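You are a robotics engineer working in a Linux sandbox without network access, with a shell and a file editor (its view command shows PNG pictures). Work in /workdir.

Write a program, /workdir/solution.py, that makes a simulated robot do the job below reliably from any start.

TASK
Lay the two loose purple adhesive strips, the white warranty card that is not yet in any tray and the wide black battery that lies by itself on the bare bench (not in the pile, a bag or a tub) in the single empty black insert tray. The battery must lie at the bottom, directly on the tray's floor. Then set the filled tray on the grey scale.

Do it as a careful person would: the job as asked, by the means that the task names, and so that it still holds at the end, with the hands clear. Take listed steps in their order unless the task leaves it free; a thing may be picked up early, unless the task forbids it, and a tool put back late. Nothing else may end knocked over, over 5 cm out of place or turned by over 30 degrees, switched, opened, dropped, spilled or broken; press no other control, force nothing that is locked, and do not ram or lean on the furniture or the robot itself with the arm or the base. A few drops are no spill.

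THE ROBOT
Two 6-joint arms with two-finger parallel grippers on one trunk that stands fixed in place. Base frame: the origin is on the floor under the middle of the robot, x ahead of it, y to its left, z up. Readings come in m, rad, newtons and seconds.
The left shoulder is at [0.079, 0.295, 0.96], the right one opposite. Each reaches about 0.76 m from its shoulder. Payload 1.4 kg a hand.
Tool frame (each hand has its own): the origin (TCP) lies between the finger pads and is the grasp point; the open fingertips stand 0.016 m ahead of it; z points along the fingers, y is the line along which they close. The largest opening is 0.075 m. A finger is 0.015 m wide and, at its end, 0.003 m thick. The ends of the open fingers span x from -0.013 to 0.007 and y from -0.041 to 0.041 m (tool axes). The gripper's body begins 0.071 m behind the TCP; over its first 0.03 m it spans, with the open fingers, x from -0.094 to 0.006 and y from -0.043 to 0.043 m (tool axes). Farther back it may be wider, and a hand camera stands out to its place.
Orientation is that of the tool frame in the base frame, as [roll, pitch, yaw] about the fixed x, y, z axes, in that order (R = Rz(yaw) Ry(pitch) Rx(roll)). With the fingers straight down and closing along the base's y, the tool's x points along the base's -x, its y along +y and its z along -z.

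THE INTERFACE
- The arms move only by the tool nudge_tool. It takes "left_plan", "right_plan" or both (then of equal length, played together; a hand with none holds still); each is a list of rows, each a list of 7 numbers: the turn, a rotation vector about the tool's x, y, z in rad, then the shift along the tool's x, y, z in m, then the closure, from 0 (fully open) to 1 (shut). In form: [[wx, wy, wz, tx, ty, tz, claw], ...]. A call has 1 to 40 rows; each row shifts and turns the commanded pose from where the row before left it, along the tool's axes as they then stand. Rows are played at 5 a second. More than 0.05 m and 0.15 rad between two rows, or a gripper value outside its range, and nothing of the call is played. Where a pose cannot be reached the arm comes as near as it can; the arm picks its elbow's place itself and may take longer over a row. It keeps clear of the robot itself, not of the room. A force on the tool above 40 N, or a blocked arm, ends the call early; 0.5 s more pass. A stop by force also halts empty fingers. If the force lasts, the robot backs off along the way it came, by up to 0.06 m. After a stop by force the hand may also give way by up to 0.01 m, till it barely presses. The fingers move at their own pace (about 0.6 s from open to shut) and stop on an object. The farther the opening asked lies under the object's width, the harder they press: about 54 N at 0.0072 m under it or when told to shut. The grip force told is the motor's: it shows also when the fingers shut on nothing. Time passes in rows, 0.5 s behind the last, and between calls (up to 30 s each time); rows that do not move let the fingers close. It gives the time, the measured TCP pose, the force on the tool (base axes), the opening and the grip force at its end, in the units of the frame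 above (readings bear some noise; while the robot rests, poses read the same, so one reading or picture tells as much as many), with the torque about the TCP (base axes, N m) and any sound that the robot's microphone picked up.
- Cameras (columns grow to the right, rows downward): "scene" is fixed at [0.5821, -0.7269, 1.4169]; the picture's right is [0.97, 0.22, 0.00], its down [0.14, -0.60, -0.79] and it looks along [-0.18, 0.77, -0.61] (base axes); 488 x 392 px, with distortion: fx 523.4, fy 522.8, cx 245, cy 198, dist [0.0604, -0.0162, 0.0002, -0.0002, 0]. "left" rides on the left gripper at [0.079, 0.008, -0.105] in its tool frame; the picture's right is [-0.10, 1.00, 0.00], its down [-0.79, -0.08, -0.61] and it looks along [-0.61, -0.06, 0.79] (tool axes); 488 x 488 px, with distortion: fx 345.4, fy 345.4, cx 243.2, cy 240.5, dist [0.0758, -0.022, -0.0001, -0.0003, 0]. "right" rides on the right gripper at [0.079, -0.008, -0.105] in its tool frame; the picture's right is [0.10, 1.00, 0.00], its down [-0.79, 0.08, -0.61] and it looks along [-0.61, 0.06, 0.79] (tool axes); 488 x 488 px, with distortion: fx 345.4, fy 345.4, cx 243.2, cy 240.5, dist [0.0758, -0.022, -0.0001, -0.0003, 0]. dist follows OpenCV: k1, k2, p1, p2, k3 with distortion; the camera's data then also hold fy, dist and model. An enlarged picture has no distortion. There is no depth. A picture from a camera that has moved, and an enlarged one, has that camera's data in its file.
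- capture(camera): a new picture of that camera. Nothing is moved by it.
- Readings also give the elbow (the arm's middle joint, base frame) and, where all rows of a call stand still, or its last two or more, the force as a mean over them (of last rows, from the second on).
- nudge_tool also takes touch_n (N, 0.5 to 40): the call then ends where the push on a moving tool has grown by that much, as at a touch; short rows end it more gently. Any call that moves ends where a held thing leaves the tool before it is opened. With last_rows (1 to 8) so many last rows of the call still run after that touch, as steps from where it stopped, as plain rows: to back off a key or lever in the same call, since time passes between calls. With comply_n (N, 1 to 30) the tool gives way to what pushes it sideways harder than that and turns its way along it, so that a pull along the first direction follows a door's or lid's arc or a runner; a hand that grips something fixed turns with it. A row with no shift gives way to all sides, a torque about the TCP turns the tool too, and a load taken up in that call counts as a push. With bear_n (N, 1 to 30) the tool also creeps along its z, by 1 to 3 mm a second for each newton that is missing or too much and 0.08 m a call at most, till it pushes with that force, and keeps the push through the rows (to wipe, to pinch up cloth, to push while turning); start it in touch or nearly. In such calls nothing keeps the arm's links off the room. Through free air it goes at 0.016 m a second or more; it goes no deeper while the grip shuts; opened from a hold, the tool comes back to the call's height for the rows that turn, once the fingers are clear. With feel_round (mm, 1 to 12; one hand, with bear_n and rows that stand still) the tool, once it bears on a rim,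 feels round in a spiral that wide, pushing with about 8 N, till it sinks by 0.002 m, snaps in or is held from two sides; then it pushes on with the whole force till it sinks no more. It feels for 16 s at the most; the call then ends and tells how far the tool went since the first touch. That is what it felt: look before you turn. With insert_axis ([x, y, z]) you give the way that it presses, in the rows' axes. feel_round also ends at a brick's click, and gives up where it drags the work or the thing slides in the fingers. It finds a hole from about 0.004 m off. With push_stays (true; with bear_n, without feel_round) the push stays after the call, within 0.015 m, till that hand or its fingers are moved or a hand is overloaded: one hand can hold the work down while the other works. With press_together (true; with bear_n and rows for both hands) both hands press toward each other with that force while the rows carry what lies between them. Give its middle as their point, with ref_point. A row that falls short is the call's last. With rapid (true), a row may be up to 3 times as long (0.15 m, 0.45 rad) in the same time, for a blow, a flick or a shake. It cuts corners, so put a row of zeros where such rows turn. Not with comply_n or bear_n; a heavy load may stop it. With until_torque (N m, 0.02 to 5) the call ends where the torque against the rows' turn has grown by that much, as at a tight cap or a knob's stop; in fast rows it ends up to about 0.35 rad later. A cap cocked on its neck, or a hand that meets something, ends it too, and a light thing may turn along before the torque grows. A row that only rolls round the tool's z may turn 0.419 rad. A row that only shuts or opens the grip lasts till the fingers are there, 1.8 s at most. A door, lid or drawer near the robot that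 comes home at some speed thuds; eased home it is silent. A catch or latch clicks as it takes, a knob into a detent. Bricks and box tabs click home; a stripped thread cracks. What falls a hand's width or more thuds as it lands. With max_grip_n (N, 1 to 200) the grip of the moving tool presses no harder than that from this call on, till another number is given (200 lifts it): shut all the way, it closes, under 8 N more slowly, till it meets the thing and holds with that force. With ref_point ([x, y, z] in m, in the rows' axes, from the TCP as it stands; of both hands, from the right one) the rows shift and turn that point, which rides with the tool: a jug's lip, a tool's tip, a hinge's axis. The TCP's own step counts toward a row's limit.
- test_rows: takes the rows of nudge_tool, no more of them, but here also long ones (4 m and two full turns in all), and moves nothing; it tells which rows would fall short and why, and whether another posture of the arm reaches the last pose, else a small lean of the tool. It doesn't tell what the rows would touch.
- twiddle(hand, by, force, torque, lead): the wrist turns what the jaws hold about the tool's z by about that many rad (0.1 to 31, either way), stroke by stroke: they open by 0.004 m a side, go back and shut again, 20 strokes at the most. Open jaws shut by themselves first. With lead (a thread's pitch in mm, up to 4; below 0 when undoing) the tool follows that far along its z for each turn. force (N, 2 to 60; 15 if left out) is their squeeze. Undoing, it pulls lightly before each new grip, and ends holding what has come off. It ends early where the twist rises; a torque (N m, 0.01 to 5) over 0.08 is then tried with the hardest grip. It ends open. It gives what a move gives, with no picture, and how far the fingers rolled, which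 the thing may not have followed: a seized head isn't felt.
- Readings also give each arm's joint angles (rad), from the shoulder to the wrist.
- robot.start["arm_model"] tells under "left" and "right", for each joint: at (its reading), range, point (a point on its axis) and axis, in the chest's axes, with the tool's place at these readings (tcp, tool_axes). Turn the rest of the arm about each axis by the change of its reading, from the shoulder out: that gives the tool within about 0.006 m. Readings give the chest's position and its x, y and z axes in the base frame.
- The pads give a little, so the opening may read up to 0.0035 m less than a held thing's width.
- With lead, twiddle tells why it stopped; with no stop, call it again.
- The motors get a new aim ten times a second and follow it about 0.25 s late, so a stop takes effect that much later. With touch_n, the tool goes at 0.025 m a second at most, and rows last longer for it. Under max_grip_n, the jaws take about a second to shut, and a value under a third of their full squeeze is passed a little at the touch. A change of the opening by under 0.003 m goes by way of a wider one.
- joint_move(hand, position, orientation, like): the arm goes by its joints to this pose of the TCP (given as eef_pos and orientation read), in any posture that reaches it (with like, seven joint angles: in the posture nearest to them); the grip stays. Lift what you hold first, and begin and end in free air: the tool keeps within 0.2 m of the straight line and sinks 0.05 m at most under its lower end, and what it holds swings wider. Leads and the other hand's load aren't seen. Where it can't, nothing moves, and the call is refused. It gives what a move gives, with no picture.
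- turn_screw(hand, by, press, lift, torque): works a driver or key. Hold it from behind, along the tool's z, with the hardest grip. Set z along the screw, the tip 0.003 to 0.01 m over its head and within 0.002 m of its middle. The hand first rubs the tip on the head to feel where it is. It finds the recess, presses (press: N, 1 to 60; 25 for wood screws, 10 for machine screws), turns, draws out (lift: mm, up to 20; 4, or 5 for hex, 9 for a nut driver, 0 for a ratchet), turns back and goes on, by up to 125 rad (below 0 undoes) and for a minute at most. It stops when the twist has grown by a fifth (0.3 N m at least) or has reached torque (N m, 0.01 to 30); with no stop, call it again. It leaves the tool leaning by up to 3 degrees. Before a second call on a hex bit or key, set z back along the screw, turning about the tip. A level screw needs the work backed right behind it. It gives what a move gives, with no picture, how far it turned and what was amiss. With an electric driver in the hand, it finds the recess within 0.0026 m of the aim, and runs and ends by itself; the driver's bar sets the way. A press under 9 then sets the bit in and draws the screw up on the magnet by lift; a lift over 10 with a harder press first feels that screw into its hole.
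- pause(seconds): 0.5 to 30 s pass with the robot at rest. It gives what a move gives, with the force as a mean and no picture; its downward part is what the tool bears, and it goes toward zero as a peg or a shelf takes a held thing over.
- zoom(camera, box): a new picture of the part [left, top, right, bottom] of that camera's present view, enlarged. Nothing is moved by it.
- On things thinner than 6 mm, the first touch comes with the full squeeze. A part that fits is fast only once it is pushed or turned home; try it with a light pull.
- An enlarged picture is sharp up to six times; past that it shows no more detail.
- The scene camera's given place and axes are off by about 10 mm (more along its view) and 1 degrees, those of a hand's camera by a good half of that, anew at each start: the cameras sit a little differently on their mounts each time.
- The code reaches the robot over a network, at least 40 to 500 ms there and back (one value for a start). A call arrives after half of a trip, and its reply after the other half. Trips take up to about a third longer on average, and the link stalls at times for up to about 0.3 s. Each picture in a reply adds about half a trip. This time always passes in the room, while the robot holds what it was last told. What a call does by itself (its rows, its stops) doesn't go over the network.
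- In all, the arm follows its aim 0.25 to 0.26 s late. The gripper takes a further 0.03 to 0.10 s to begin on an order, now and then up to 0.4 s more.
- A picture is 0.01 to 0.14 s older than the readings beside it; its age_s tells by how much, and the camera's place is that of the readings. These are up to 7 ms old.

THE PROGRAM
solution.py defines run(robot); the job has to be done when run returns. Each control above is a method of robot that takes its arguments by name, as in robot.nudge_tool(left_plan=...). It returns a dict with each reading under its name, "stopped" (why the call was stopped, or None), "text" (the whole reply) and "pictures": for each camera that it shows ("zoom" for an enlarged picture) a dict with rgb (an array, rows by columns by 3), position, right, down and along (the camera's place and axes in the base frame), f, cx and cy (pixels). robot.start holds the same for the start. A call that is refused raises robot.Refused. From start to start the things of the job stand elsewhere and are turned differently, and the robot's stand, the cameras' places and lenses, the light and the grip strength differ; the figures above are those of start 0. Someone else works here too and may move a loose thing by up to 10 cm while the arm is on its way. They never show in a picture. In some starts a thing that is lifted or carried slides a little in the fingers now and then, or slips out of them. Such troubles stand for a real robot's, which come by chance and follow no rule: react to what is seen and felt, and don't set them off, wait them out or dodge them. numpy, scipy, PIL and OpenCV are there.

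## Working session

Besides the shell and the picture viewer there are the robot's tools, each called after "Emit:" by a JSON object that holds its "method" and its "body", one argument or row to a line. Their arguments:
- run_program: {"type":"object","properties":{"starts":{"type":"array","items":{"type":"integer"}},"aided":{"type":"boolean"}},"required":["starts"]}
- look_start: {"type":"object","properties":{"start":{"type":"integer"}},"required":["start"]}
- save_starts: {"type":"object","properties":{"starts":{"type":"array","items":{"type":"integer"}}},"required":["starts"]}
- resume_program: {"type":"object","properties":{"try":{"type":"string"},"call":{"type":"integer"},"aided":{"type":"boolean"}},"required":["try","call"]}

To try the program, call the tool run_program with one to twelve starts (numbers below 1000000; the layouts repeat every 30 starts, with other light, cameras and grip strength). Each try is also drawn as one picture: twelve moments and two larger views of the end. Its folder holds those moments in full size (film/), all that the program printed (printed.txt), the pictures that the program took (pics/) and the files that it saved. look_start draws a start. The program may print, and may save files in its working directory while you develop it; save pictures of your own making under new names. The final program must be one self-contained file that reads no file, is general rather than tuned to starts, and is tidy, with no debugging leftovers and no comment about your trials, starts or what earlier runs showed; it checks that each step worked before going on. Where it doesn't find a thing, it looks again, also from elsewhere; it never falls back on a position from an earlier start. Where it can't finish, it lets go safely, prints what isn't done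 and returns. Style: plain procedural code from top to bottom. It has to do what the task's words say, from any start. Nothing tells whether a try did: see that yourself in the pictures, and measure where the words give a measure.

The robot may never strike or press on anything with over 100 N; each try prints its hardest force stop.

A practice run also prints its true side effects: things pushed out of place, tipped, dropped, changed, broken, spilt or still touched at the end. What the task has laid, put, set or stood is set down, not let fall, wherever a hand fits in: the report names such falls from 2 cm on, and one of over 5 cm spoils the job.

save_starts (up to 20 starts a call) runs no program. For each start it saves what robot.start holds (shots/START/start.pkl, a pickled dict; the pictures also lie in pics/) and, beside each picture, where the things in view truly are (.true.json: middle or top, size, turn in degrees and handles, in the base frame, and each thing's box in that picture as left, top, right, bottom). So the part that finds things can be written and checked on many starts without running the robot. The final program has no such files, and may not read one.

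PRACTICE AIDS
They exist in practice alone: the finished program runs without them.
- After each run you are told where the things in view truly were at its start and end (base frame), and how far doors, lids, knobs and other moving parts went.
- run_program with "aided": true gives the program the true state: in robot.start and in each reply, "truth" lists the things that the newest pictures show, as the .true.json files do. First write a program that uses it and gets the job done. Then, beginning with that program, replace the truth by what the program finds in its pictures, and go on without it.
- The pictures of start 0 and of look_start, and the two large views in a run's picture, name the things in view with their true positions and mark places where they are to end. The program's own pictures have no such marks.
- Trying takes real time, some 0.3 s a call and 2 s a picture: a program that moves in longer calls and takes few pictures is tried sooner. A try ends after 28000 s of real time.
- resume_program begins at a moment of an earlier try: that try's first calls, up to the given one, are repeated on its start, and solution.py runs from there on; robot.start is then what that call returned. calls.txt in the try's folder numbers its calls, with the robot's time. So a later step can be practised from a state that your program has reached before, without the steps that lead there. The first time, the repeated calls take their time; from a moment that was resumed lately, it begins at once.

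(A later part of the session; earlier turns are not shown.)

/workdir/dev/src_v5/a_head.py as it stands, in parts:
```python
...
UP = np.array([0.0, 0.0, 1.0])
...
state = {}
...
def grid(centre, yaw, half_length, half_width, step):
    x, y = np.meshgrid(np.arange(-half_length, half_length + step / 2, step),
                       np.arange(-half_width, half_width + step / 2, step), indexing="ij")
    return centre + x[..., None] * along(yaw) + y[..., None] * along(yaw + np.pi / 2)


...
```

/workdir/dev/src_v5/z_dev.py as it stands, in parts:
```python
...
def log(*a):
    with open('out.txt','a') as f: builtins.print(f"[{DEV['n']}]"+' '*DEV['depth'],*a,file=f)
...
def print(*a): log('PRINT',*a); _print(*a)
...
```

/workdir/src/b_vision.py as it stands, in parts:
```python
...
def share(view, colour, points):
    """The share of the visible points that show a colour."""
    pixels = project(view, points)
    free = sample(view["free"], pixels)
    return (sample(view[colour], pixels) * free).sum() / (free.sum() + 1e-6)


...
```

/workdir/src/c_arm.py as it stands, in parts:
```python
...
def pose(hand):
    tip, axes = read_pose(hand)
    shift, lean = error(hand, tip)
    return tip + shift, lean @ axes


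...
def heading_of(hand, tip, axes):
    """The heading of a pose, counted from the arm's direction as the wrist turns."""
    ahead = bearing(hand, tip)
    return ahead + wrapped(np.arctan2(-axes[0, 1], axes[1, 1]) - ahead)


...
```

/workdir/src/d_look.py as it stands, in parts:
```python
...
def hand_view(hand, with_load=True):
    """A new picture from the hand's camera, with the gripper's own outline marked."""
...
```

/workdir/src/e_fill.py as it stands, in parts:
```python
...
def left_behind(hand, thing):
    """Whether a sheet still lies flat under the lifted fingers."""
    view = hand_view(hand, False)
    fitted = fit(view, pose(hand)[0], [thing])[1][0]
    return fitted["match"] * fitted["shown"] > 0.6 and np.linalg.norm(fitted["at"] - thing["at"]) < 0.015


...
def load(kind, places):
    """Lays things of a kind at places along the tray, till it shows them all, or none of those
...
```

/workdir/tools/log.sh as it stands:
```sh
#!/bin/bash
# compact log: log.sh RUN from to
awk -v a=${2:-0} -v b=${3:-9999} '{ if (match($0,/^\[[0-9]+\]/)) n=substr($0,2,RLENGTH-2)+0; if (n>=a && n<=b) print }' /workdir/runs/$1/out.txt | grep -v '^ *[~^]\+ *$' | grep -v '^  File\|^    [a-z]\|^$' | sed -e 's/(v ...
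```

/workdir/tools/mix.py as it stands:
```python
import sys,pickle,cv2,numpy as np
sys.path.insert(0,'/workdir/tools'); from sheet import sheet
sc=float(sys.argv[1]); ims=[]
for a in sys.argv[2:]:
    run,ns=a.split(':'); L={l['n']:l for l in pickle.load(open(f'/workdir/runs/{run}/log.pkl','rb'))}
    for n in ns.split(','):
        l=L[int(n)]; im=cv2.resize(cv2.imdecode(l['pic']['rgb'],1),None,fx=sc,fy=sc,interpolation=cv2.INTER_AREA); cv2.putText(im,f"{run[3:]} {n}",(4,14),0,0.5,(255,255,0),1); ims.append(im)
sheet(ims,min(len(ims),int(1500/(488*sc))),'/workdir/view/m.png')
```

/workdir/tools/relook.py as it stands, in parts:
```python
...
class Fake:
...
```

Emit:
{"method": "run_program", "body": {
  "starts": [72,57,61,66,50,59],
  "aided": true
}}

```text
start 72: the program ran to its end; ended at 568 s after 302 calls; force stops 0; side effects: none; picture: runs/061_start72/film.png
truly, at the start (base frame, m): wide battery middle [0.481, 0.014, 0.762], turned -45.0 degrees; insert top [0.359, 0.15, 0.762], turned -45.0 degrees; adhesive strip middle [0.534, 0.18, 0.76], its own corners [[0.503, 0.174, 0.76], [0.522, 0.151, 0.76], [0.565, 0.186, 0.76], [0.546, 0.21, 0.76]], 100% lying open; adhesive strip middle [0.569, 0.152, 0.76], its own corners [[0.54, 0.141, 0.76], [0.562, 0.121, 0.76], [0.599, 0.163, 0.76], [0.576, 0.183, 0.76]], 100% lying open; warranty card middle [0.488, 0.233, 0.76], its own corners [[0.44, 0.226, 0.76], [0.489, 0.185, 0.76], [0.536, 0.24, 0.76], [0.487, 0.281, 0.76]], 100% lying open; insert tray middle [0.361, 0.148, 0.767], turned -45.0 degrees; check scale middle [0.583, -0.173, 0.769], turned 76.0 degrees; phone battery middle [0.566, 0.44, 0.821], turned -173.0 degrees; phone battery middle [0.568, 0.441, 0.816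], turned -170.0 degrees; phone battery middle [0.567, 0.436, 0.807], turned -165.0 degrees; phone battery middle [0.569, 0.44, 0.812], turned -169.0 degrees; phone battery middle [0.571, 0.438, 0.803], turned -164.0 degrees; phone battery middle [0.571, 0.434, 0.794], turned -156.0 degrees; phone battery middle [0.571, 0.438, 0.798], turned -163.0 degrees; phone battery middle [0.571, 0.432, 0.789], turned -157.0 degrees; phone battery middle [0.571, 0.43, 0.785], turned -157.0 degrees
truly, at the end (base frame, m): wide battery middle [0.481, 0.014, 0.762], turned -45.0 degrees; insert top [0.359, 0.15, 0.762], turned -45.0 degrees; adhesive strip middle [0.52, 0.182, 0.76], its own corners [[0.489, 0.185, 0.76], [0.5, 0.157, 0.76], [0.552, 0.178, 0.76], [0.541, 0.206, 0.76]], 100% lying open; adhesive strip middle [0.548, 0.146, 0.76], its own corners [[0.52, 0.132, 0.761], [0.545, 0.115, 0.761], [0.577, 0.161, 0.76], [0.552, 0.178, 0.76]], 100% lying open; warranty card middle [0.488, 0.233, 0.76], its own corners [[0.44, 0.226, 0.76], [0.489, 0.185, 0.76], [0.536, 0.24, 0.76], [0.487, 0.281, 0.76]], 100% lying open; insert tray middle [0.361, 0.148, 0.767], turned -45.0 degrees; check scale middle [0.583, -0.173, 0.769], turned 76.0 degrees; phone battery middle [0.645, 0.098, 0.765], turned 45.0 degrees; returns tub middle [0.661, 0.081, 0.785], turned -45.0 degrees; phone battery middle [0.677, 0.065, 0.765], turned 46.0 degrees; packed carton middle [0.798, 0.221, 0.791], turned -50.0 degrees; packed carton middle [0.796, 0.226, 0.811], turned -55.0 degrees; packed carton middle [0.799, 0.226, 0.77], turned -53.0 degrees; rejects tub middle [0.76, -0.018, 0.785], turned -45.0 degrees; phone battery middle [0.571, 0.428, 0.776], turned -151.0 degrees; phone battery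 middle [0.571, 0.428, 0.771], turned -150.0 degrees

start 57: the program ran to its end; ended at 625 s after 332 calls; force stops 0; side effects: none; picture: runs/061_start57/film.png
truly, at the start (base frame, m): wide battery middle [0.552, -0.057, 0.762], turned -45.0 degrees; insert top [0.43, 0.079, 0.762], turned -45.0 degrees; adhesive strip middle [0.605, 0.11, 0.76], its own corners [[0.573, 0.104, 0.76], [0.592, 0.08, 0.76], [0.636, 0.116, 0.76], [0.617, 0.139, 0.76]], 100% lying open; adhesive strip middle [0.64, 0.081, 0.76], its own corners [[0.61, 0.07, 0.76], [0.633, 0.05, 0.76], [0.67, 0.093, 0.76], [0.647, 0.112, 0.76]], 100% lying open; warranty card middle [0.559, 0.163, 0.76], its own corners [[0.511, 0.156, 0.76], [0.56, 0.114, 0.76], [0.606, 0.17, 0.76], [0.557, 0.211, 0.76]], 100% lying open; insert tray middle [0.431, 0.078, 0.767], turned -45.0 degrees; check scale middle [0.719, -0.276, 0.769], turned -150.0 degrees; check scale tare button middle [0.643, -0.249, 0.779], slid to -0.0 (shut 0.0, open 0.002); phone battery middle [0.716, 0.027, 0.765], turned 45.0 degrees; returns tub middle [0.732, 0.011, 0.785], turned -45.0 degrees; phone battery middle [0.637, 0.37, 0.821], turned -173.0 degrees; phone battery middle [0.748, -0.006, 0.765], turned 46.0 degrees; phone battery middle [0.639, 0.37, 0.816], turned -170.0 degrees; phone battery middle [0.638, 0.366, 0.807], turned -165.0 degrees; phone battery middle [0.639, 0.369, 0.812], turned -169.0 degrees
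truly, at the end (base frame, m): wide battery middle [0.552, -0.057, 0.762], turned -45.0 degrees; insert top [0.43, 0.079, 0.762], turned -45.0 degrees; adhesive strip middle [0.629, 0.146, 0.76], its own corners [[0.598, 0.152, 0.76], [0.607, 0.124, 0.76], [0.66, 0.14, 0.76], [0.651, 0.169, 0.76]], 100% lying open; adhesive strip middle [0.664, 0.107, 0.76], its own corners [[0.634, 0.098, 0.76], [0.655, 0.077, 0.761], [0.695, 0.116, 0.76], [0.674, 0.137, 0.76]], 100% lying open; warranty card middle [0.558, 0.163, 0.76], its own corners [[0.51, 0.157, 0.76], [0.558, 0.115, 0.76], [0.605, 0.169, 0.76], [0.557, 0.211, 0.76]], 100% lying open; insert tray middle [0.431, 0.078, 0.767], turned -45.0 degrees; check scale middle [0.719, -0.276, 0.769], turned -150.0 degrees; phone battery middle [0.716, 0.027, 0.765], turned 45.0 degrees; returns tub middle [0.732, 0.011, 0.785], turned -45.0 degrees; phone battery middle [0.748, -0.006, 0.765], turned 46.0 degrees; packed carton middle [0.869, 0.151, 0.791], turned -50.0 degrees; packed carton middle [0.867, 0.156, 0.811], turned -55.0 degrees; packed carton middle [0.87, 0.156, 0.77], turned -53.0 degrees; phone battery middle [0.642, 0.357, 0.776], turned -151.0 degrees; phone battery middle [0.641, 0.358, 0.771], turned -150.0 degrees; phone battery middle [0.642, 0.359, 0.785], turned -157.0 degrees
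truly, parts that move: check scale tare button slides from 0 (shut) to 2 (open) mm: -0 at the start, -0 to -0 on the way, -0 at the end

start 61: the program ran to its end; ended at 551 s after 302 calls; force stops 0; side effects: none; picture: runs/061_start61/film.png
truly, at the start (base frame, m): wide battery middle [0.481, -0.056, 0.762], turned -45.0 degrees; insert top [0.359, 0.079, 0.762], turned -45.0 degrees; adhesive strip middle [0.534, 0.11, 0.76], its own corners [[0.503, 0.104, 0.76], [0.522, 0.081, 0.76], [0.565, 0.116, 0.76], [0.546, 0.139, 0.76]], 100% lying open; adhesive strip middle [0.569, 0.082, 0.76], its own corners [[0.54, 0.07, 0.76], [0.562, 0.051, 0.76], [0.599, 0.093, 0.76], [0.576, 0.113, 0.76]], 100% lying open; warranty card middle [0.488, 0.163, 0.76], its own corners [[0.44, 0.156, 0.76], [0.489, 0.115, 0.76], [0.535, 0.17, 0.76], [0.486, 0.211, 0.76]], 100% lying open; insert tray middle [0.361, 0.078, 0.767], turned -45.0 degrees; check scale middle [0.552, -0.223, 0.769], turned 38.0 degrees; short battery middle [0.564, 0.416, 0.794], turned -67.0 degrees; short battery middle [0.566, 0.415, 0.789], turned -67.0 degrees; short battery middle [0.572, 0.417, 0.776], turned -61.0 degrees; short battery middle [0.561, 0.423, 0.767], turned -57.0 degrees; short battery middle [0.571, 0.417, 0.771], turned -60.0 degrees; short battery middle [0.559, 0.424, 0.762], turned -56.0 degrees; phone battery middle [0.645, 0.027, 0.765], turned 45.0 degrees; check scale tare button middle [0.631, -0.241, 0.779], slid to -0.0 (shut 0.0, open 0.002); returns tub middle [0.661, 0.011, 0.785], turned -45.0 degrees
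truly, at the end (base frame, m): wide battery middle [0.481, -0.056, 0.762], turned -45.0 degrees; insert top [0.359, 0.079, 0.762], turned -45.0 degrees; adhesive strip middle [0.538, 0.141, 0.76], its own corners [[0.514, 0.12, 0.76], [0.543, 0.11, 0.76], [0.561, 0.163, 0.76], [0.533, 0.172, 0.76]], 100% lying open; adhesive strip middle [0.572, 0.1, 0.762], its own corners [[0.542, 0.111, 0.76], [0.546, 0.082, 0.76], [0.601, 0.088, 0.76], [0.597, 0.118, 0.76]], 100% lying open; warranty card middle [0.487, 0.163, 0.76], its own corners [[0.439, 0.156, 0.76], [0.488, 0.114, 0.76], [0.535, 0.169, 0.76], [0.486, 0.211, 0.76]], 100% lying open; insert tray middle [0.361, 0.078, 0.767], turned -45.0 degrees; check scale middle [0.552, -0.223, 0.769], turned 38.0 degrees; phone battery middle [0.645, 0.027, 0.765], turned 45.0 degrees; returns tub middle [0.661, 0.011, 0.785], turned -45.0 degrees; phone battery middle [0.677, -0.005, 0.765], turned 46.0 degrees; packed carton middle [0.796, 0.156, 0.811], turned -55.0 degrees; packed carton middle [0.798, 0.151, 0.791], turned -50.0 degrees; packed carton middle [0.799, 0.156, 0.77], turned -53.0 degrees; rejects tub middle [0.76, -0.088, 0.785], turned -45.0 degrees; check scale tare button middle [0.631, -0.241, 0.779], slid to -0.0 (shut 0.0, open 0.002); black blister tray middle [0.712, 0.451, 0.953], turned -74.0 degrees
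truly, parts that move: check scale tare button slides from 0 (shut) to 2 (open) mm: -0 at the start, -0 to -0 on the way, -0 at the end

start 66: the program ran to its end; ended at 671 s after 289 calls; force stops 0; side effects: none; picture: runs/061_start66/film.png
truly, at the start (base frame, m): wide battery middle [0.445, -0.021, 0.762], turned -45.0 degrees; insert top [0.324, 0.115, 0.762], turned -45.0 degrees; adhesive strip middle [0.498, 0.145, 0.76], its own corners [[0.467, 0.139, 0.76], [0.486, 0.116, 0.76], [0.53, 0.151, 0.76], [0.511, 0.174, 0.76]], 100% lying open; adhesive strip middle [0.534, 0.117, 0.76], its own corners [[0.504, 0.106, 0.76], [0.527, 0.086, 0.76], [0.564, 0.128, 0.76], [0.541, 0.148, 0.76]], 100% lying open; warranty card middle [0.452, 0.198, 0.76], its own corners [[0.405, 0.191, 0.76], [0.454, 0.15, 0.76], [0.5, 0.205, 0.76], [0.451, 0.246, 0.76]], 100% lying open; insert tray middle [0.325, 0.113, 0.767], turned -45.0 degrees; check scale middle [0.542, -0.191, 0.769], turned 23.0 degrees; phone battery middle [0.531, 0.405, 0.821], turned -173.0 degrees; phone battery middle [0.533, 0.406, 0.816], turned -170.0 degrees; phone battery middle [0.532, 0.401, 0.807], turned -165.0 degrees; phone battery middle [0.533, 0.405, 0.812], turned -169.0 degrees; phone battery middle [0.536, 0.403, 0.803], turned -164.0 degrees; phone battery middle [0.535, 0.398, 0.794], turned -156.0 degrees; phone battery middle [0.536, 0.403, 0.798], turned -163.0 degrees; phone battery middle [0.536, 0.397, 0.789], turned -157.0 degrees; phone battery middle [0.536, 0.395, 0.785], turned -157.0 degrees
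truly, at the end (base frame, m): wide battery middle [0.445, -0.021, 0.762], turned -45.0 degrees; insert top [0.324, 0.115, 0.762], turned -45.0 degrees; adhesive strip middle [0.468, 0.143, 0.76], its own corners [[0.436, 0.144, 0.76], [0.449, 0.117, 0.76], [0.5, 0.141, 0.76], [0.487, 0.168, 0.76]], 100% lying open; adhesive strip middle [0.533, 0.136, 0.76], its own corners [[0.51, 0.114, 0.76], [0.538, 0.104, 0.76], [0.557, 0.157, 0.76], [0.528, 0.167, 0.76]], 100% lying open; warranty card middle [0.452, 0.198, 0.76], its own corners [[0.405, 0.191, 0.76], [0.454, 0.15, 0.76], [0.5, 0.205, 0.76], [0.451, 0.246, 0.76]], 100% lying open; insert tray middle [0.325, 0.113, 0.767], turned -45.0 degrees; check scale middle [0.542, -0.191, 0.769], turned 23.0 degrees; phone battery middle [0.61, 0.062, 0.765], turned 45.0 degrees; returns tub middle [0.626, 0.046, 0.785], turned -45.0 degrees; phone battery middle [0.642, 0.03, 0.765], turned 46.0 degrees; packed carton middle [0.763, 0.186, 0.791], turned -50.0 degrees; packed carton middle [0.761, 0.191, 0.811], turned -55.0 degrees; packed carton middle [0.764, 0.191, 0.77], turned -53.0 degrees; phone battery middle [0.535, 0.393, 0.776], turned -151.0 degrees; phone battery middle [0.535, 0.393, 0.771], turned -150.0 degrees; phone battery middle [0.536, 0.395, 0.785], turned -157.0 degrees

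start 50: the program ran to its end; ended at 668 s after 312 calls; force stops 0; side effects: none; picture: runs/061_start50/film.png
truly, at the start (base frame, m): wide battery middle [0.481, -0.057, 0.762], turned -45.0 degrees; insert top [0.359, 0.079, 0.762], turned -45.0 degrees; adhesive strip middle [0.534, 0.11, 0.76], its own corners [[0.503, 0.104, 0.76], [0.522, 0.08, 0.76], [0.565, 0.116, 0.76], [0.546, 0.139, 0.76]], 100% lying open; adhesive strip middle [0.569, 0.081, 0.76], its own corners [[0.54, 0.07, 0.76], [0.562, 0.05, 0.76], [0.599, 0.093, 0.76], [0.576, 0.112, 0.76]], 100% lying open; warranty card middle [0.488, 0.163, 0.76], its own corners [[0.44, 0.156, 0.76], [0.489, 0.114, 0.76], [0.536, 0.17, 0.76], [0.487, 0.211, 0.76]], 100% lying open; insert tray middle [0.361, 0.078, 0.767], turned -45.0 degrees; check scale middle [0.61, -0.258, 0.769], turned -162.0 degrees; check scale tare button middle [0.542, -0.214, 0.779], slid to -0.0 (shut 0.0, open 0.002); phone battery middle [0.566, 0.37, 0.821], turned -173.0 degrees; phone battery middle [0.568, 0.37, 0.816], turned -170.0 degrees; phone battery middle [0.567, 0.366, 0.807], turned -165.0 degrees; phone battery middle [0.569, 0.369, 0.812], turned -169.0 degrees; phone battery middle [0.571, 0.367, 0.803], turned -164.0 degrees; phone battery middle [0.571, 0.363, 0.794], turned -156.0 degrees; phone battery middle [0.571, 0.367, 0.798], turned -163.0 degrees; phone battery middle [0.571, 0.361, 0.789], turned -157.0 degrees
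truly, at the end (base frame, m): wide battery middle [0.481, -0.057, 0.762], turned -45.0 degrees; insert top [0.359, 0.079, 0.762], turned -45.0 degrees; adhesive strip middle [0.528, 0.118, 0.76], its own corners [[0.5, 0.103, 0.76], [0.525, 0.087, 0.76], [0.556, 0.133, 0.76], [0.531, 0.15, 0.76]], 100% lying open; adhesive strip middle [0.555, 0.086, 0.76], its own corners [[0.524, 0.084, 0.76], [0.539, 0.058, 0.76], [0.587, 0.087, 0.76], [0.572, 0.113, 0.76]], 100% lying open; warranty card middle [0.488, 0.163, 0.76], its own corners [[0.44, 0.156, 0.76], [0.489, 0.114, 0.76], [0.536, 0.17, 0.76], [0.487, 0.211, 0.76]], 100% lying open; insert tray middle [0.361, 0.078, 0.767], turned -45.0 degrees; check scale middle [0.61, -0.258, 0.769], turned -162.0 degrees; phone battery middle [0.645, 0.027, 0.765], turned 45.0 degrees; returns tub middle [0.661, 0.011, 0.785], turned -45.0 degrees; phone battery middle [0.677, -0.006, 0.765], turned 46.0 degrees; phone battery middle [0.571, 0.357, 0.776], turned -151.0 degrees; phone battery middle [0.571, 0.358, 0.771], turned -150.0 degrees; phone battery middle [0.571, 0.359, 0.785], turned -157.0 degrees; phone battery middle [0.571, 0.359, 0.78], turned -154.0 degrees; phone battery middle [0.571, 0.361, 0.789], turned -157.0 degrees; phone battery middle [0.571, 0.363, 0.794], turned -156.0 degrees
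truly, parts that move: check scale tare button slides from 0 (shut) to 2 (open) mm: -0 at the start, -0 to -0 on the way, -0 at the end

start 59: the program ran to its end; ended at 572 s after 276 calls; force stops 0; side effects: none; picture: runs/061_start59/film.png
truly, at the start (base frame, m): wide battery middle [0.516, -0.021, 0.762], turned -45.0 degrees; insert top [0.395, 0.115, 0.762], turned -45.0 degrees; adhesive strip middle [0.569, 0.145, 0.76], its own corners [[0.538, 0.139, 0.76], [0.557, 0.116, 0.76], [0.6, 0.151, 0.76], [0.582, 0.174, 0.76]], 100% lying open; adhesive strip middle [0.605, 0.117, 0.76], its own corners [[0.575, 0.105, 0.76], [0.598, 0.086, 0.76], [0.634, 0.128, 0.76], [0.612, 0.148, 0.76]], 100% lying open; warranty card middle [0.523, 0.198, 0.76], its own corners [[0.476, 0.191, 0.76], [0.525, 0.15, 0.76], [0.571, 0.205, 0.76], [0.522, 0.246, 0.76]], 100% lying open; insert tray middle [0.396, 0.113, 0.767], turned -45.0 degrees; check scale middle [0.668, -0.234, 0.769], turned -145.0 degrees; check scale tare button middle [0.59, -0.212, 0.779], slid to -0.0 (shut 0.0, open 0.002); returns tub middle [0.697, 0.046, 0.785], turned -45.0 degrees; phone battery middle [0.68, 0.062, 0.765], turned 45.0 degrees; phone battery middle [0.713, 0.03, 0.765], turned 46.0 degrees; phone battery middle [0.601, 0.405, 0.821], turned -173.0 degrees; phone battery middle [0.604, 0.406, 0.816], turned -170.0 degrees; phone battery middle [0.603, 0.401, 0.807], turned -165.0 degrees; phone battery middle [0.604, 0.405, 0.812], turned -169.0 degrees; phone battery middle [0.606, 0.403, 0.803], turned -164.0 degrees
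truly, at the end (base frame, m): wide battery middle [0.516, -0.021, 0.762], turned -45.0 degrees; insert top [0.395, 0.115, 0.762], turned -45.0 degrees; adhesive strip middle [0.554, 0.146, 0.761], its own corners [[0.523, 0.138, 0.76], [0.543, 0.116, 0.76], [0.585, 0.154, 0.76], [0.564, 0.176, 0.76]], 100% lying open; adhesive strip middle [0.594, 0.112, 0.76], its own corners [[0.567, 0.095, 0.76], [0.593, 0.08, 0.76], [0.621, 0.128, 0.76], [0.596, 0.143, 0.76]], 100% lying open; warranty card middle [0.523, 0.198, 0.76], its own corners [[0.476, 0.191, 0.76], [0.525, 0.15, 0.76], [0.571, 0.205, 0.76], [0.522, 0.246, 0.76]], 100% lying open; insert tray middle [0.396, 0.113, 0.767], turned -45.0 degrees; check scale middle [0.668, -0.234, 0.769], turned -145.0 degrees; phone battery middle [0.68, 0.062, 0.765], turned 45.0 degrees; returns tub middle [0.697, 0.046, 0.785], turned -45.0 degrees; phone battery middle [0.713, 0.03, 0.765], turned 46.0 degrees; phone battery middle [0.606, 0.393, 0.776], turned -151.0 degrees; phone battery middle [0.606, 0.393, 0.771], turned -150.0 degrees; phone battery middle [0.607, 0.394, 0.785], turned -157.0 degrees; phone battery middle [0.606, 0.395, 0.78], turned -154.0 degrees; phone battery middle [0.607, 0.396, 0.789], turned -157.0 degrees; phone battery middle [0.606, 0.398, 0.794], turned -156.0 degrees
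truly, parts that move: check scale tare button slides from 0 (shut) to 2 (open) mm: -0 at the start, -0 to -0 on the way, -0 at the end
```

```bash
cd /workdir; grep -h "RES\|Error" runs/061_*/out.txt | sed 's/.*RES D //; s/off *//; s/lat *//; s/tilt *//; s/^c */c/; s/| d *//; s/top */t/g; s/cz */z/' | awk '{print $3,$4,"|",$8,$9,$10,$11,"|",$1,$2,$6,$7}' | sort -n | column -c 160
```

```text
bash: column: command not found
```

```bash
cd /workdir && cat > tools/pinchtab.py <<'E'
import sys,re,glob
R=[]
for f in sys.argv[1:]:
    for l in open(f+'/out.txt'):
        m=re.search(r'RES (\w) c *(\d+) tilt *(\d+) off *([-\d.]+) lat *([-\d.]+) top0 (\d+) w(\d+) \| (.*)',l)
        if m: R.append((m[1],float(m[4]),float(m[5]),int(m[3]),int(m[6]),re.sub(' +',' ',m[8])))
R.sort()
cells=[f"{v} {o+2:4.1f} {la:4.1f} t{t:2d} {'*' if t0 else ' '} {r.replace('top','T').replace('cz','z').replace('d','')}".ljust(44) for v,o,la,t,t0,r in R]
n=(len(cells)+2)//3
for i in range(n): print('|'.join(cells[i::n]))
E
python tools/pinchtab.py runs/061_*
```

```text
D -4.4  2.5 t 8    -4.2 -0.5 T 18 z 2       |D -0.5  2.8 t20    -1.8 -3.0 T 20 z 8       |D  3.2 -0.5 t10    -0.3 -0.1 T 17 z 4       
D -4.3  0.6 t44    -1.7 -1.8 T 19 z 5       |D -0.4 -1.3 t24    1.8 1.4 T 16 z 2         |D  3.2  0.8 t32    -0.9 -1.0 T 16 z 1       
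D -3.8 -2.0 t44    0.7 1.6 T 18 z 3         |D -0.3 -3.9 t 8    -3.5 2.4 T 18 z 4        |D  3.3 -4.6 t22    -0.6 3.5 T 20 z 8        
D -3.4  3.8 t34    -2.0 -3.5 T 17 z 1       |D  0.0  0.3 t 8    -0.6 -0.6 T 19 z 2       |D  3.3 -2.9 t34    1.0 5.5 T 26 z 15        
D -3.3  1.3 t30    -0.5 0.2 T 20 z 4        |D  0.1 -4.2 t20 *  -1.4 4.3 T 16 z 1        |D  3.3  0.7 t20 *  -0.6 0.7 T 18 z 2        
D -3.2  1.7 t34    -1.0 -1.6 T 17 z 1       |D  0.1  3.8 t34    -0.1 -3.1 T 20 z 4       |D  3.3  3.0 t20    0.0 -3.6 T 17 z 1        
D -2.9 -1.9 t30    -2.7 1.7 T 18 z 3        |D  0.2  4.4 t22 *  -1.6 -5.0 T 15 z 1       |D  3.5 -13.5 t18    1.3 6.7 T 0 z 0         
D -2.5  1.4 t34    -0.7 -1.3 T 18 z 2       |D  0.3 -2.8 t20 *  0.6 3.2 T 17 z 2         |D  3.5 -3.9 t18    1.3 2.8 T 16 z 1         
D -2.5  3.9 t32   -15.1 -4.5 T 0 z 0        |D  0.3  7.8 t44    -1.5 -7.5 T 18 z 3       |D  3.6 -0.9 t 8    -0.0 1.2 T 17 z 1        
D -2.4 -2.6 t18    -5.5 2.5 T 18 z 2        |D  0.4 -3.3 t18    -1.2 3.5 T 16 z 2        |D  3.6  2.4 t44    -0.5 -1.2 T 18 z 6       
D -2.4  1.6 t34    -2.2 -4.0 T 20 z 7       |D  0.8 -0.7 t34    -0.8 0.8 T 19 z 2        |D  3.7  1.2 t34    -0.6 -5.0 T 21 z 9       
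D -2.2 -1.8 t20    -1.8 2.3 T 18 z 3        |D  0.8  1.0 t20 *  -0.8 -0.6 T 16 z 1       |D  3.8 -2.7 t24 *  0.7 3.3 T 16 z 1         
D -2.2  3.0 t20    -7.8 3.5 T 0 z 0         |D  0.8  4.8 t10    -2.0 -5.1 T 19 z 2       |D  3.9 -5.7 t20    -8.1 4.7 T 19 z 8        
D -2.1 -0.8 t32    -2.6 0.9 T 21 z 5        |D  1.0 -4.1 t30    -2.6 5.2 T 18 z 4        |D  4.2 -5.2 t34    -2.9 6.0 T 16 z 2        
D -2.0 -1.9 t20    -0.6 -2.4 T 27 z 27      |D  1.0 -0.5 t20 *  -0.3 0.8 T 15 z 2        |D  4.2 -0.8 t22    1.3 1.7 T 20 z 7         
D -2.0  1.9 t10    -1.7 -1.3 T 17 z 2       |D  1.1 -1.2 t10    0.1 0.8 T 17 z 2         |D  4.3  0.6 t32    4.1 -3.4 T 35 z 35       
D -1.9 -5.2 t32    -1.7 5.7 T 21 z 7        |D  1.1 -0.4 t22    -0.6 2.1 T 14 z 1        |D  4.3  2.7 t 8 *  -1.4 -2.6 T 17 z 3       
D -1.9 -1.2 t22 *  -0.6 0.4 T 16 z 1        |D  1.1  1.1 t 8 *  -1.8 -1.0 T 17 z 2       |D  4.5 -1.0 t20    0.6 1.2 T 17 z 3         
D -1.8  2.6 t20    -2.7 -3.7 T 22 z 8       |D  1.2 -1.2 t44    0.2 -0.5 T 18 z 2        |D  4.5 -0.8 t22 *  -1.0 0.3 T 18 z 2        
D -1.3 -4.8 t10    -1.7 5.9 T 19 z 4        |D  1.2  2.6 t32    -2.3 -3.2 T 17 z 2       |D  4.9 -0.7 t18    0.5 0.2 T 17 z 1         
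D -1.3 -4.2 t30    -1.3 4.6 T 17 z 2        |D  1.6 -3.9 t34    -3.1 4.0 T 16 z 3        |D  4.9  5.0 t18    -1.5 -4.9 T 23 z 7       
D -1.3  3.4 t 8 *  -5.9 -2.5 T 20 z 5       |D  1.8  1.2 t20    -0.5 -3.0 T 20 z 9       |D  5.0  1.3 t32    0.3 -0.8 T 17 z 1        
D -1.3  4.5 t34    -7.3 -3.2 T 18 z 6       |D  1.9  1.3 t24    -1.4 -1.7 T 18 z 5       |D  5.2  1.0 t34    0.3 -1.8 T 17 z 1        
D -1.1 -4.2 t30    -0.0 3.8 T 17 z 3        |D  2.0 -3.4 t24    -4.7 2.4 T 18 z 4        |D  5.4  3.2 t10    -6.5 -2.2 T 18 z 3       
D -1.1  3.6 t34    -6.1 -3.5 T 19 z 5       |D  2.4 -0.0 t22    0.3 -0.4 T 22 z 7        |D  5.8 -3.3 t24    -2.1 3.6 T 18 z 2        
D -0.9  1.4 t 8    -2.2 -0.7 T 16 z 1       |D  2.4  3.5 t30    -1.7 -3.8 T 17 z 2       |D  5.8 -0.2 t18    1.4 -1.2 T 21 z 7        
D -0.8  3.2 t30    -4.0 -2.0 T 18 z 6       |D  2.5 -0.8 t18    -0.0 -1.7 T 21 z 16      |D  5.9 -2.2 t20    1.5 2.4 T 18 z 2         
D -0.8  3.3 t44 *  -1.3 -3.7 T 18 z 2       |D  2.5  0.5 t24 *  -0.1 0.2 T 19 z 4        |D  6.7  0.7 t44    0.9 -0.9 T 18 z 1        
D -0.7 -3.1 t24    -3.6 3.5 T 17 z 3        |D  2.5  1.3 t24 *  -2.0 -2.1 T 20 z 8       |D  6.8  1.8 t10    0.1 -2.4 T 18 z 2        
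D -0.7 -0.0 t32    -1.2 -0.5 T 17 z 2       |D  2.9  1.5 t34    -1.7 -0.9 T 16 z 1       |D  7.1  3.2 t30    -3.5 -3.8 T 16 z 6       
D -0.7  3.8 t10    -1.2 -3.1 T 17 z 3       |D  3.0  1.1 t20    0.1 -0.2 T 16 z 2        |D  7.4 -1.0 t44 *  3.9 0.8 T 24 z 7         
D -0.6  0.1 t34    -0.2 0.5 T 20 z 6        |D  3.1 -0.2 t22 *  0.6 0.4 T 18 z 3         |D  8.1  5.2 t34    -0.0 -5.3 T 21 z 6       
```

```bash
cd /workdir && python tools/census.py card runs/047_* runs/052_* runs/056_* 2>&1 | cut -c1-110
```

```text
047_start50   81 h   1 off -1.4 lat -1.8 yaw -0.2 tilt  8 roll  0.2 F 5.3 un 0.26 n1 L held
047_start51   67 h   1 off -1.2 lat -1.7 yaw -0.3 tilt  7 roll  0.3 F 7.0 un-0.37 n1 L OUT 3,17,0
047_start51  116 h   1 off -0.6 lat -2.8 yaw -0.3 tilt  8 roll  0.1 F 5.1 un 0.91 n1 - held
047_start52   71 h   1 off -1.6 lat -3.6 yaw -0.1 tilt  8 roll  0.2 F 5.2 un 0.67 n1 - held
047_start53   55 h   1 off -0.4 lat -1.1 yaw -0.3 tilt  8 roll -0.2 F 5.2 un 0.35 n1 - held
047_start54   69 h   1 off -1.5 lat -1.7 yaw -0.2 tilt  8 roll  0.2 F 6.7 un-0.31 n1 - held
047_start55   74 h   1 off -1.9 lat  0.9 yaw  0.1 tilt  8 roll -0.3 F 6.9 un 0.98 n1 L held
047_start56   74 h   1 off -1.3 lat -1.9 yaw -0.6 tilt  8 roll  0.4 F 6.0 un 0.37 n1 L held
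047_start57   68 h   1 off  2.9 lat -0.5 yaw  0.2 tilt 23 roll  0.3 F 5.8 un-0.93 n1 - held
047_start58   63 h   1 off -2.3 lat -0.9 yaw -0.3 tilt  8 roll  0.3 F 6.0 un 0.63 n1 L held
047_start59   71 h   1 off -0.1 lat -4.5 yaw -0.6 tilt  7 roll -0.2 F 6.9 un-0.50 n1 L held
047_start63   72 h   1 off -0.6 lat -2.3 yaw -0.2 tilt  8 roll -0.4 F 5.2 un 1.04 n1 - held
047_start64   63 h   1 off -1.8 lat -1.1 yaw -0.6 tilt  8 roll -0.0 F 5.6 un 0.48 n1 L held
052_start56   70 h   1 off -0.8 lat -2.4 yaw -0.3 tilt  8 roll  0.4 F 5.4 un 0.38 n1 - held
052_start60   69 h   1 off -0.4 lat -2.1 yaw -0.0 tilt  8 roll  0.2 F 5.9 un-0.79 n1 - held
052_start61   58 h   1 off -2.2 lat -0.7 yaw -0.5 tilt  8 roll  0.5 F 5.5 un-0.32 n1 - held
052_start62   62 h   1 off -0.2 lat -3.0 yaw -0.7 tilt  8 roll -0.1 F 6.0 un 1.36 n1 - held
052_start65   66 h   1 off -0.7 lat -1.6 yaw -0.2 tilt  8 roll -0.3 F 5.7 un 0.35 n1 - held
052_start66   65 h   1 off -0.2 lat -2.1 yaw -0.3 tilt  8 roll  0.0 F 6.7 un-0.64 n1 - held
052_start67   70 h   1 off  0.8 lat -1.8 yaw -0.4 tilt  8 roll -0.2 F 7.2 un 1.14 n1 - held
052_start68   72 h   1 off -1.5 lat -2.0 yaw -0.3 tilt  8 roll  0.8 F 6.4 un-0.79 n1 - held
052_start69   58 h   2 off -1.8 lat  0.3 yaw -0.5 tilt  8 roll  0.3 F 5.3 un-0.35 n1 - held
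052_start70   66 h   1 off -0.8 lat -2.2 yaw -0.1 tilt  8 roll  0.2 F 6.5 un 0.23 n1 - held
052_start71   74 h   1 off -1.9 lat -4.0 yaw -0.4 tilt  8 roll  0.6 F 6.1 un-0.74 n1 - held
052_start72   71 h   2 off  1.0 lat -2.3 yaw -0.2 tilt  8 roll  1.0 F 6.5 un-0.33 n1 L OUT -4,18,2
052_start72  110 h  -0 off  0.2 lat -1.7 yaw  0.1 tilt  8 roll -2.1 F 4.8 un-0.37 n1 - held
056_start50  111 h   1 off -0.9 lat -1.6 yaw -0.2 tilt  8 roll  0.2 F 6.9 un-0.27 n1 - held
056_start56   74 h   1 off -1.2 lat -2.5 yaw -0.5 tilt  8 roll  0.6 F 5.9 un 0.19 n1 - held
056_start57   67 h   1 off  0.2 lat -1.1 yaw  0.1 tilt 24 roll  0.3 F 7.6 un 1.24 n1 L held
056_start59   73 h   1 off -1.7 lat  0.2 yaw -0.3 tilt  8 roll -0.4 F 6.1 un-0.02 n1 - held
056_start66   65 h   1 off -2.0 lat -2.0 yaw -0.6 tilt  8 roll  0.1 F 6.6 un 0.33 n1 - held
056_start67   59 h   1 off -2.0 lat -2.3 yaw -0.0 tilt  8 roll -0.1 F 5.2 un 0.14 n1 - held
056_start71   65 h   1 off -1.3 lat -2.8 yaw -0.3 tilt  8 roll  0.4 F 5.1 un-0.26 n1 - held
056_start72   67 h   1 off -0.8 lat -1.4 yaw -0.5 tilt  8 roll -0.3 F 7.2 un-0.12 n1 - held
```

```bash
cd /workdir && cat > tools/heldshare.py <<'E'
import sys,re,os,glob
sys.path.insert(0,'/workdir/tools')
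exec(open('/workdir/tools/relook.py').read().split("if __name__")[0])
out={'held':[], 'not':[]}
for run in sys.argv[1:]:
    run=os.path.basename(run)
    try: L=pickle.load(open(f'/workdir/runs/{run}/log.pkl','rb'))
    except Exception: continue
    caps={l['n']:l for l in L}
    for line in open(f'/workdir/runs/{run}/out.txt'):
        m=re.match(r'\[(\d+)\] *< left_behind.*= (\w+)',line)
        if not m: continue
        a=caps[int(m[1])]
        if 'error' not in a['hand']: continue
        kind=a['hand']['holding']
        rb=Fake(); rb.pic=dict(a['pic'],rgb=cv2.imdecode(a['pic']['rgb'],1)); h='left'
        state.update(robot=rb,reply=a['state'],seen=list(a['seen'])); state[h]=dict(a['hand'])
        tip,axes=pose(h); v=hand_view(h,False); hd=heading_of(h,tip,axes)
        pts=grid(tip+0.008*UP,hd,0.008,0.015,0.001)
        s=share(v,'strip',pts)
        name='adhesive strip' if kind=='strip' else 'warranty card'
        held=any(t['name']==name and t['centre'][2]>0.782 and np.linalg.norm(np.array(t['centre'])[:2]-tip[:2])<0.04 for t in a['truth'] or [])
        out['held' if held else 'not'].append((round(float(s),2),kind[0],run[:3]+'_'+run[9:],int(m[1]),m[2][0]))
for k in out: print(k,len(out[k]),sorted(out[k])[:14] if k=='held' else sorted(out[k]))
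E
python tools/heldshare.py runs/041_* runs/047_* runs/052_* runs/056_*; cat tools/kept.py; python tools/kept.py runs/052_* runs/056_* | cut -c1-150
```

```text
held 130 [(0.0, 's', '041_38', 111, 'F'), (0.0, 's', '041_41', 139, 'F'), (0.0, 's', '041_42', 125, 'F'), (0.0, 's', '041_46', 178, 'F'), (0.0, 's', '047_51', 159, 'F'), (0.0, 's', '047_56', 175, 'F'), (0.0, 's', '047_57', 153, 'F'), (0.0, 's', '052_65', 113, 'F'), (0.01, 's', '041_44', 179, 'F'), (0.01, 's', '052_71', 158, 'F'), (0.02, 's', '047_53', 133, 'F'), (0.02, 's', '047_63', 144, 'F'), (0.02, 's', '052_56', 150, 'F'), (0.03, 's', '041_48', 134, 'F')]
not 18 [(0.0, 's', '047_52', 169, 'T'), (0.0, 's', '047_52', 202, 'F'), (0.0, 's', '047_59', 165, 'T'), (0.0, 's', '052_61', 125, 'T'), (0.0, 's', '052_61', 201, 'F'), (0.0, 's', '052_61', 241, 'T'), (0.0, 's', '056_57', 113, 'F'), (0.0, 's', '056_67', 155, 'T'), (0.0, 's', '056_71', 147, 'T'), (0.0, 's', '056_72', 167, 'F'), (0.02, 's', '056_56', 184, 'F'), (0.25, 'c', '041_42', 60, 'F'), (0.28, 'c', '047_51', 72, 'F'), (0.33, 'c', '052_72', 76, 'F'), (0.36, 's', '041_46', 142, 'F'), (0.4, 's', '047_64', 105, 'F'), (0.69, 's', '052_68', 112, 'T'), (0.74, 's', '041_43', 110, 'T')]
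import sys,glob,re
sys.argv=sys.argv[:1]+sys.argv[1:]
exec(open('/workdir/tools/relook.py').read().split("if __name__")[0])
for f in sorted(glob.glob('/workdir/runs/04[17]_start*/out.txt')):
    run=f.split('/')[-2]; t=open(f).read()
    m=re.findall(r'\[(\d+)\]\s*< survey \(right\) = \(<tray (\S+),(\S+) y(-?\d+)',t)
    if not m: continue
    n,x,y,yaw=m[-1]
    h,l=restore(run,int(n)); v=hand_view(h)
    tray={'kind':'tray','at':at_height([float(x),float(y)],0.018),'yaw':np.radians(float(yaw))}
    s=share(v,"purplish",grid(tray["at"] + 0.006 * UP, tray["yaw"], *np.divide(FLOOR, 2), 0.001))
    b=re.findall(r'\[(\d+)\]\s*< find\s+= \(view <tray (\S+),(\S+) y(-?\d+)',t)
    b=[q for q in b if int(q[0])<int(n)][-1]
    h,l=restore(run,int(b[0])); v=hand_view(h)
    tray={'kind':'tray','at':at_height([float(b[1]),float(b[2])],0.0),'yaw':np.radians(float(b[3]))}
    s0=share(v,"purplish",grid(tray["at"] + 0.006 * UP, tray["yaw"], *np.divide(FLOOR, 2), 0.001))
    print(run,'before %.3f after %.3f'%(s0,s))
041_start30 before 0.190 after 0.191
041_start36 before 0.188 after 0.193
041_start38 before 0.162 after 0.179
041_start41 before 0.181 after 0.198
041_start42 before 0.197 after 0.203
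041_start43 before 0.166 after 0.193
041_start44 before 0.141 after 0.156
041_start45 before 0.172 after 0.177
041_start46 before 0.180 after 0.205
041_start47 before 0.167 after 0.215
041_start48 before 0.163 after 0.204
041_start49 before 0.191 after 0.208
047_start50 before 0.184 after 0.209
047_start51 before 0.191 after 0.218
047_start52 before 0.092 after 0.103
047_start53 before 0.181 after 0.199
047_start54 before 0.176 after 0.196
047_start55 before 0.166 after 0.193
047_start56 before 0.180 after 0.072
047_start57 before 0.202 after 0.216
047_start58 before 0.187 after 0.203
047_start59 before 0.182 after 0.239
047_start63 before 0.174 after 0.206
047_start64 before 0.192 after 0.185
```

```bash
cd /workdir && python tools/mix.py 0.6 041_start38:111 041_start41:139 047_start51:159 047_start56:175 052_start65:113 047_start53:133 052_start56:150 047_start63:144 047_start52:202 056_start56:184
```

```text
(no output)
```

View /workdir/view/m.png

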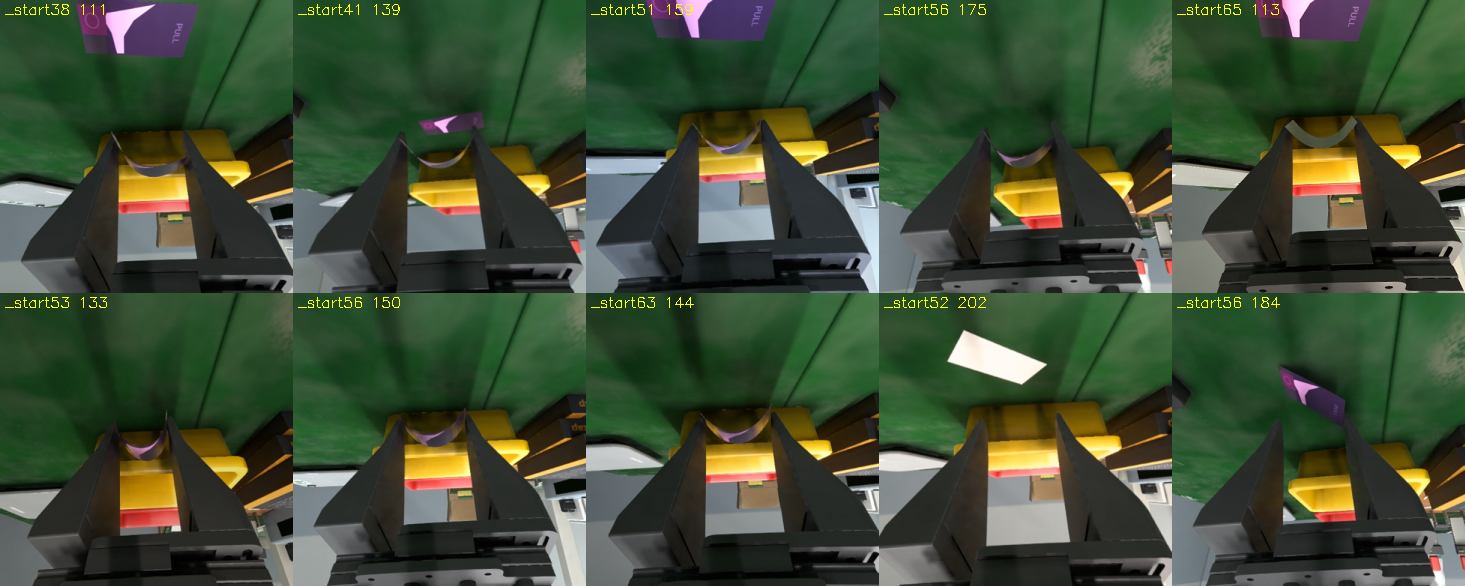

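```bash
cd /workdir && sed -i "s#glob.glob('/workdir/runs/04\[17\]_start\*/out.txt')#[r+'/out.txt' for r in sys.argv[1:]]#" tools/kept.py && python tools/kept.py runs/052_* runs/056_* | cut -c1-150; tools/log.sh 056_start66 215 400 | grep -n "survey\|END"; tools/log.sh 056_start66 215 400 | grep TRUTH | tail -1
```

```text
30:[244] < survey <tray .545,-.183 y66 s0.71 m0.00 v0.0> True) 
34:[245] END cpu 36 batt[.539,-.184,.782] y-118 t0 stri[.547,-.173,.785] stri[.529,-.202,.786] card[.538,-.187,.785] tray[.537,-.186,.785] y-118 t0
 TRUTH batt[.539,-.184,.782] y-118 t0 stri[.547,-.173,.785] stri[.529,-.202,.786] card[.538,-.187,.785] tray[.537,-.186,.785] y-118 t0
```

```bash
cd /workdir && python tools/kept.py /workdir/runs/052_start* /workdir/runs/056_start* 2>&1| cut -c1-150; grep "survey" runs/056_start66/out.txt | cut -c1-200; python tools/mix.py 1 056_start66:244
```

```text
[244]  < survey (right) = (view <tray 0.545,-0.183 y66 s0.71 m0.00 v0.0> True) 
```

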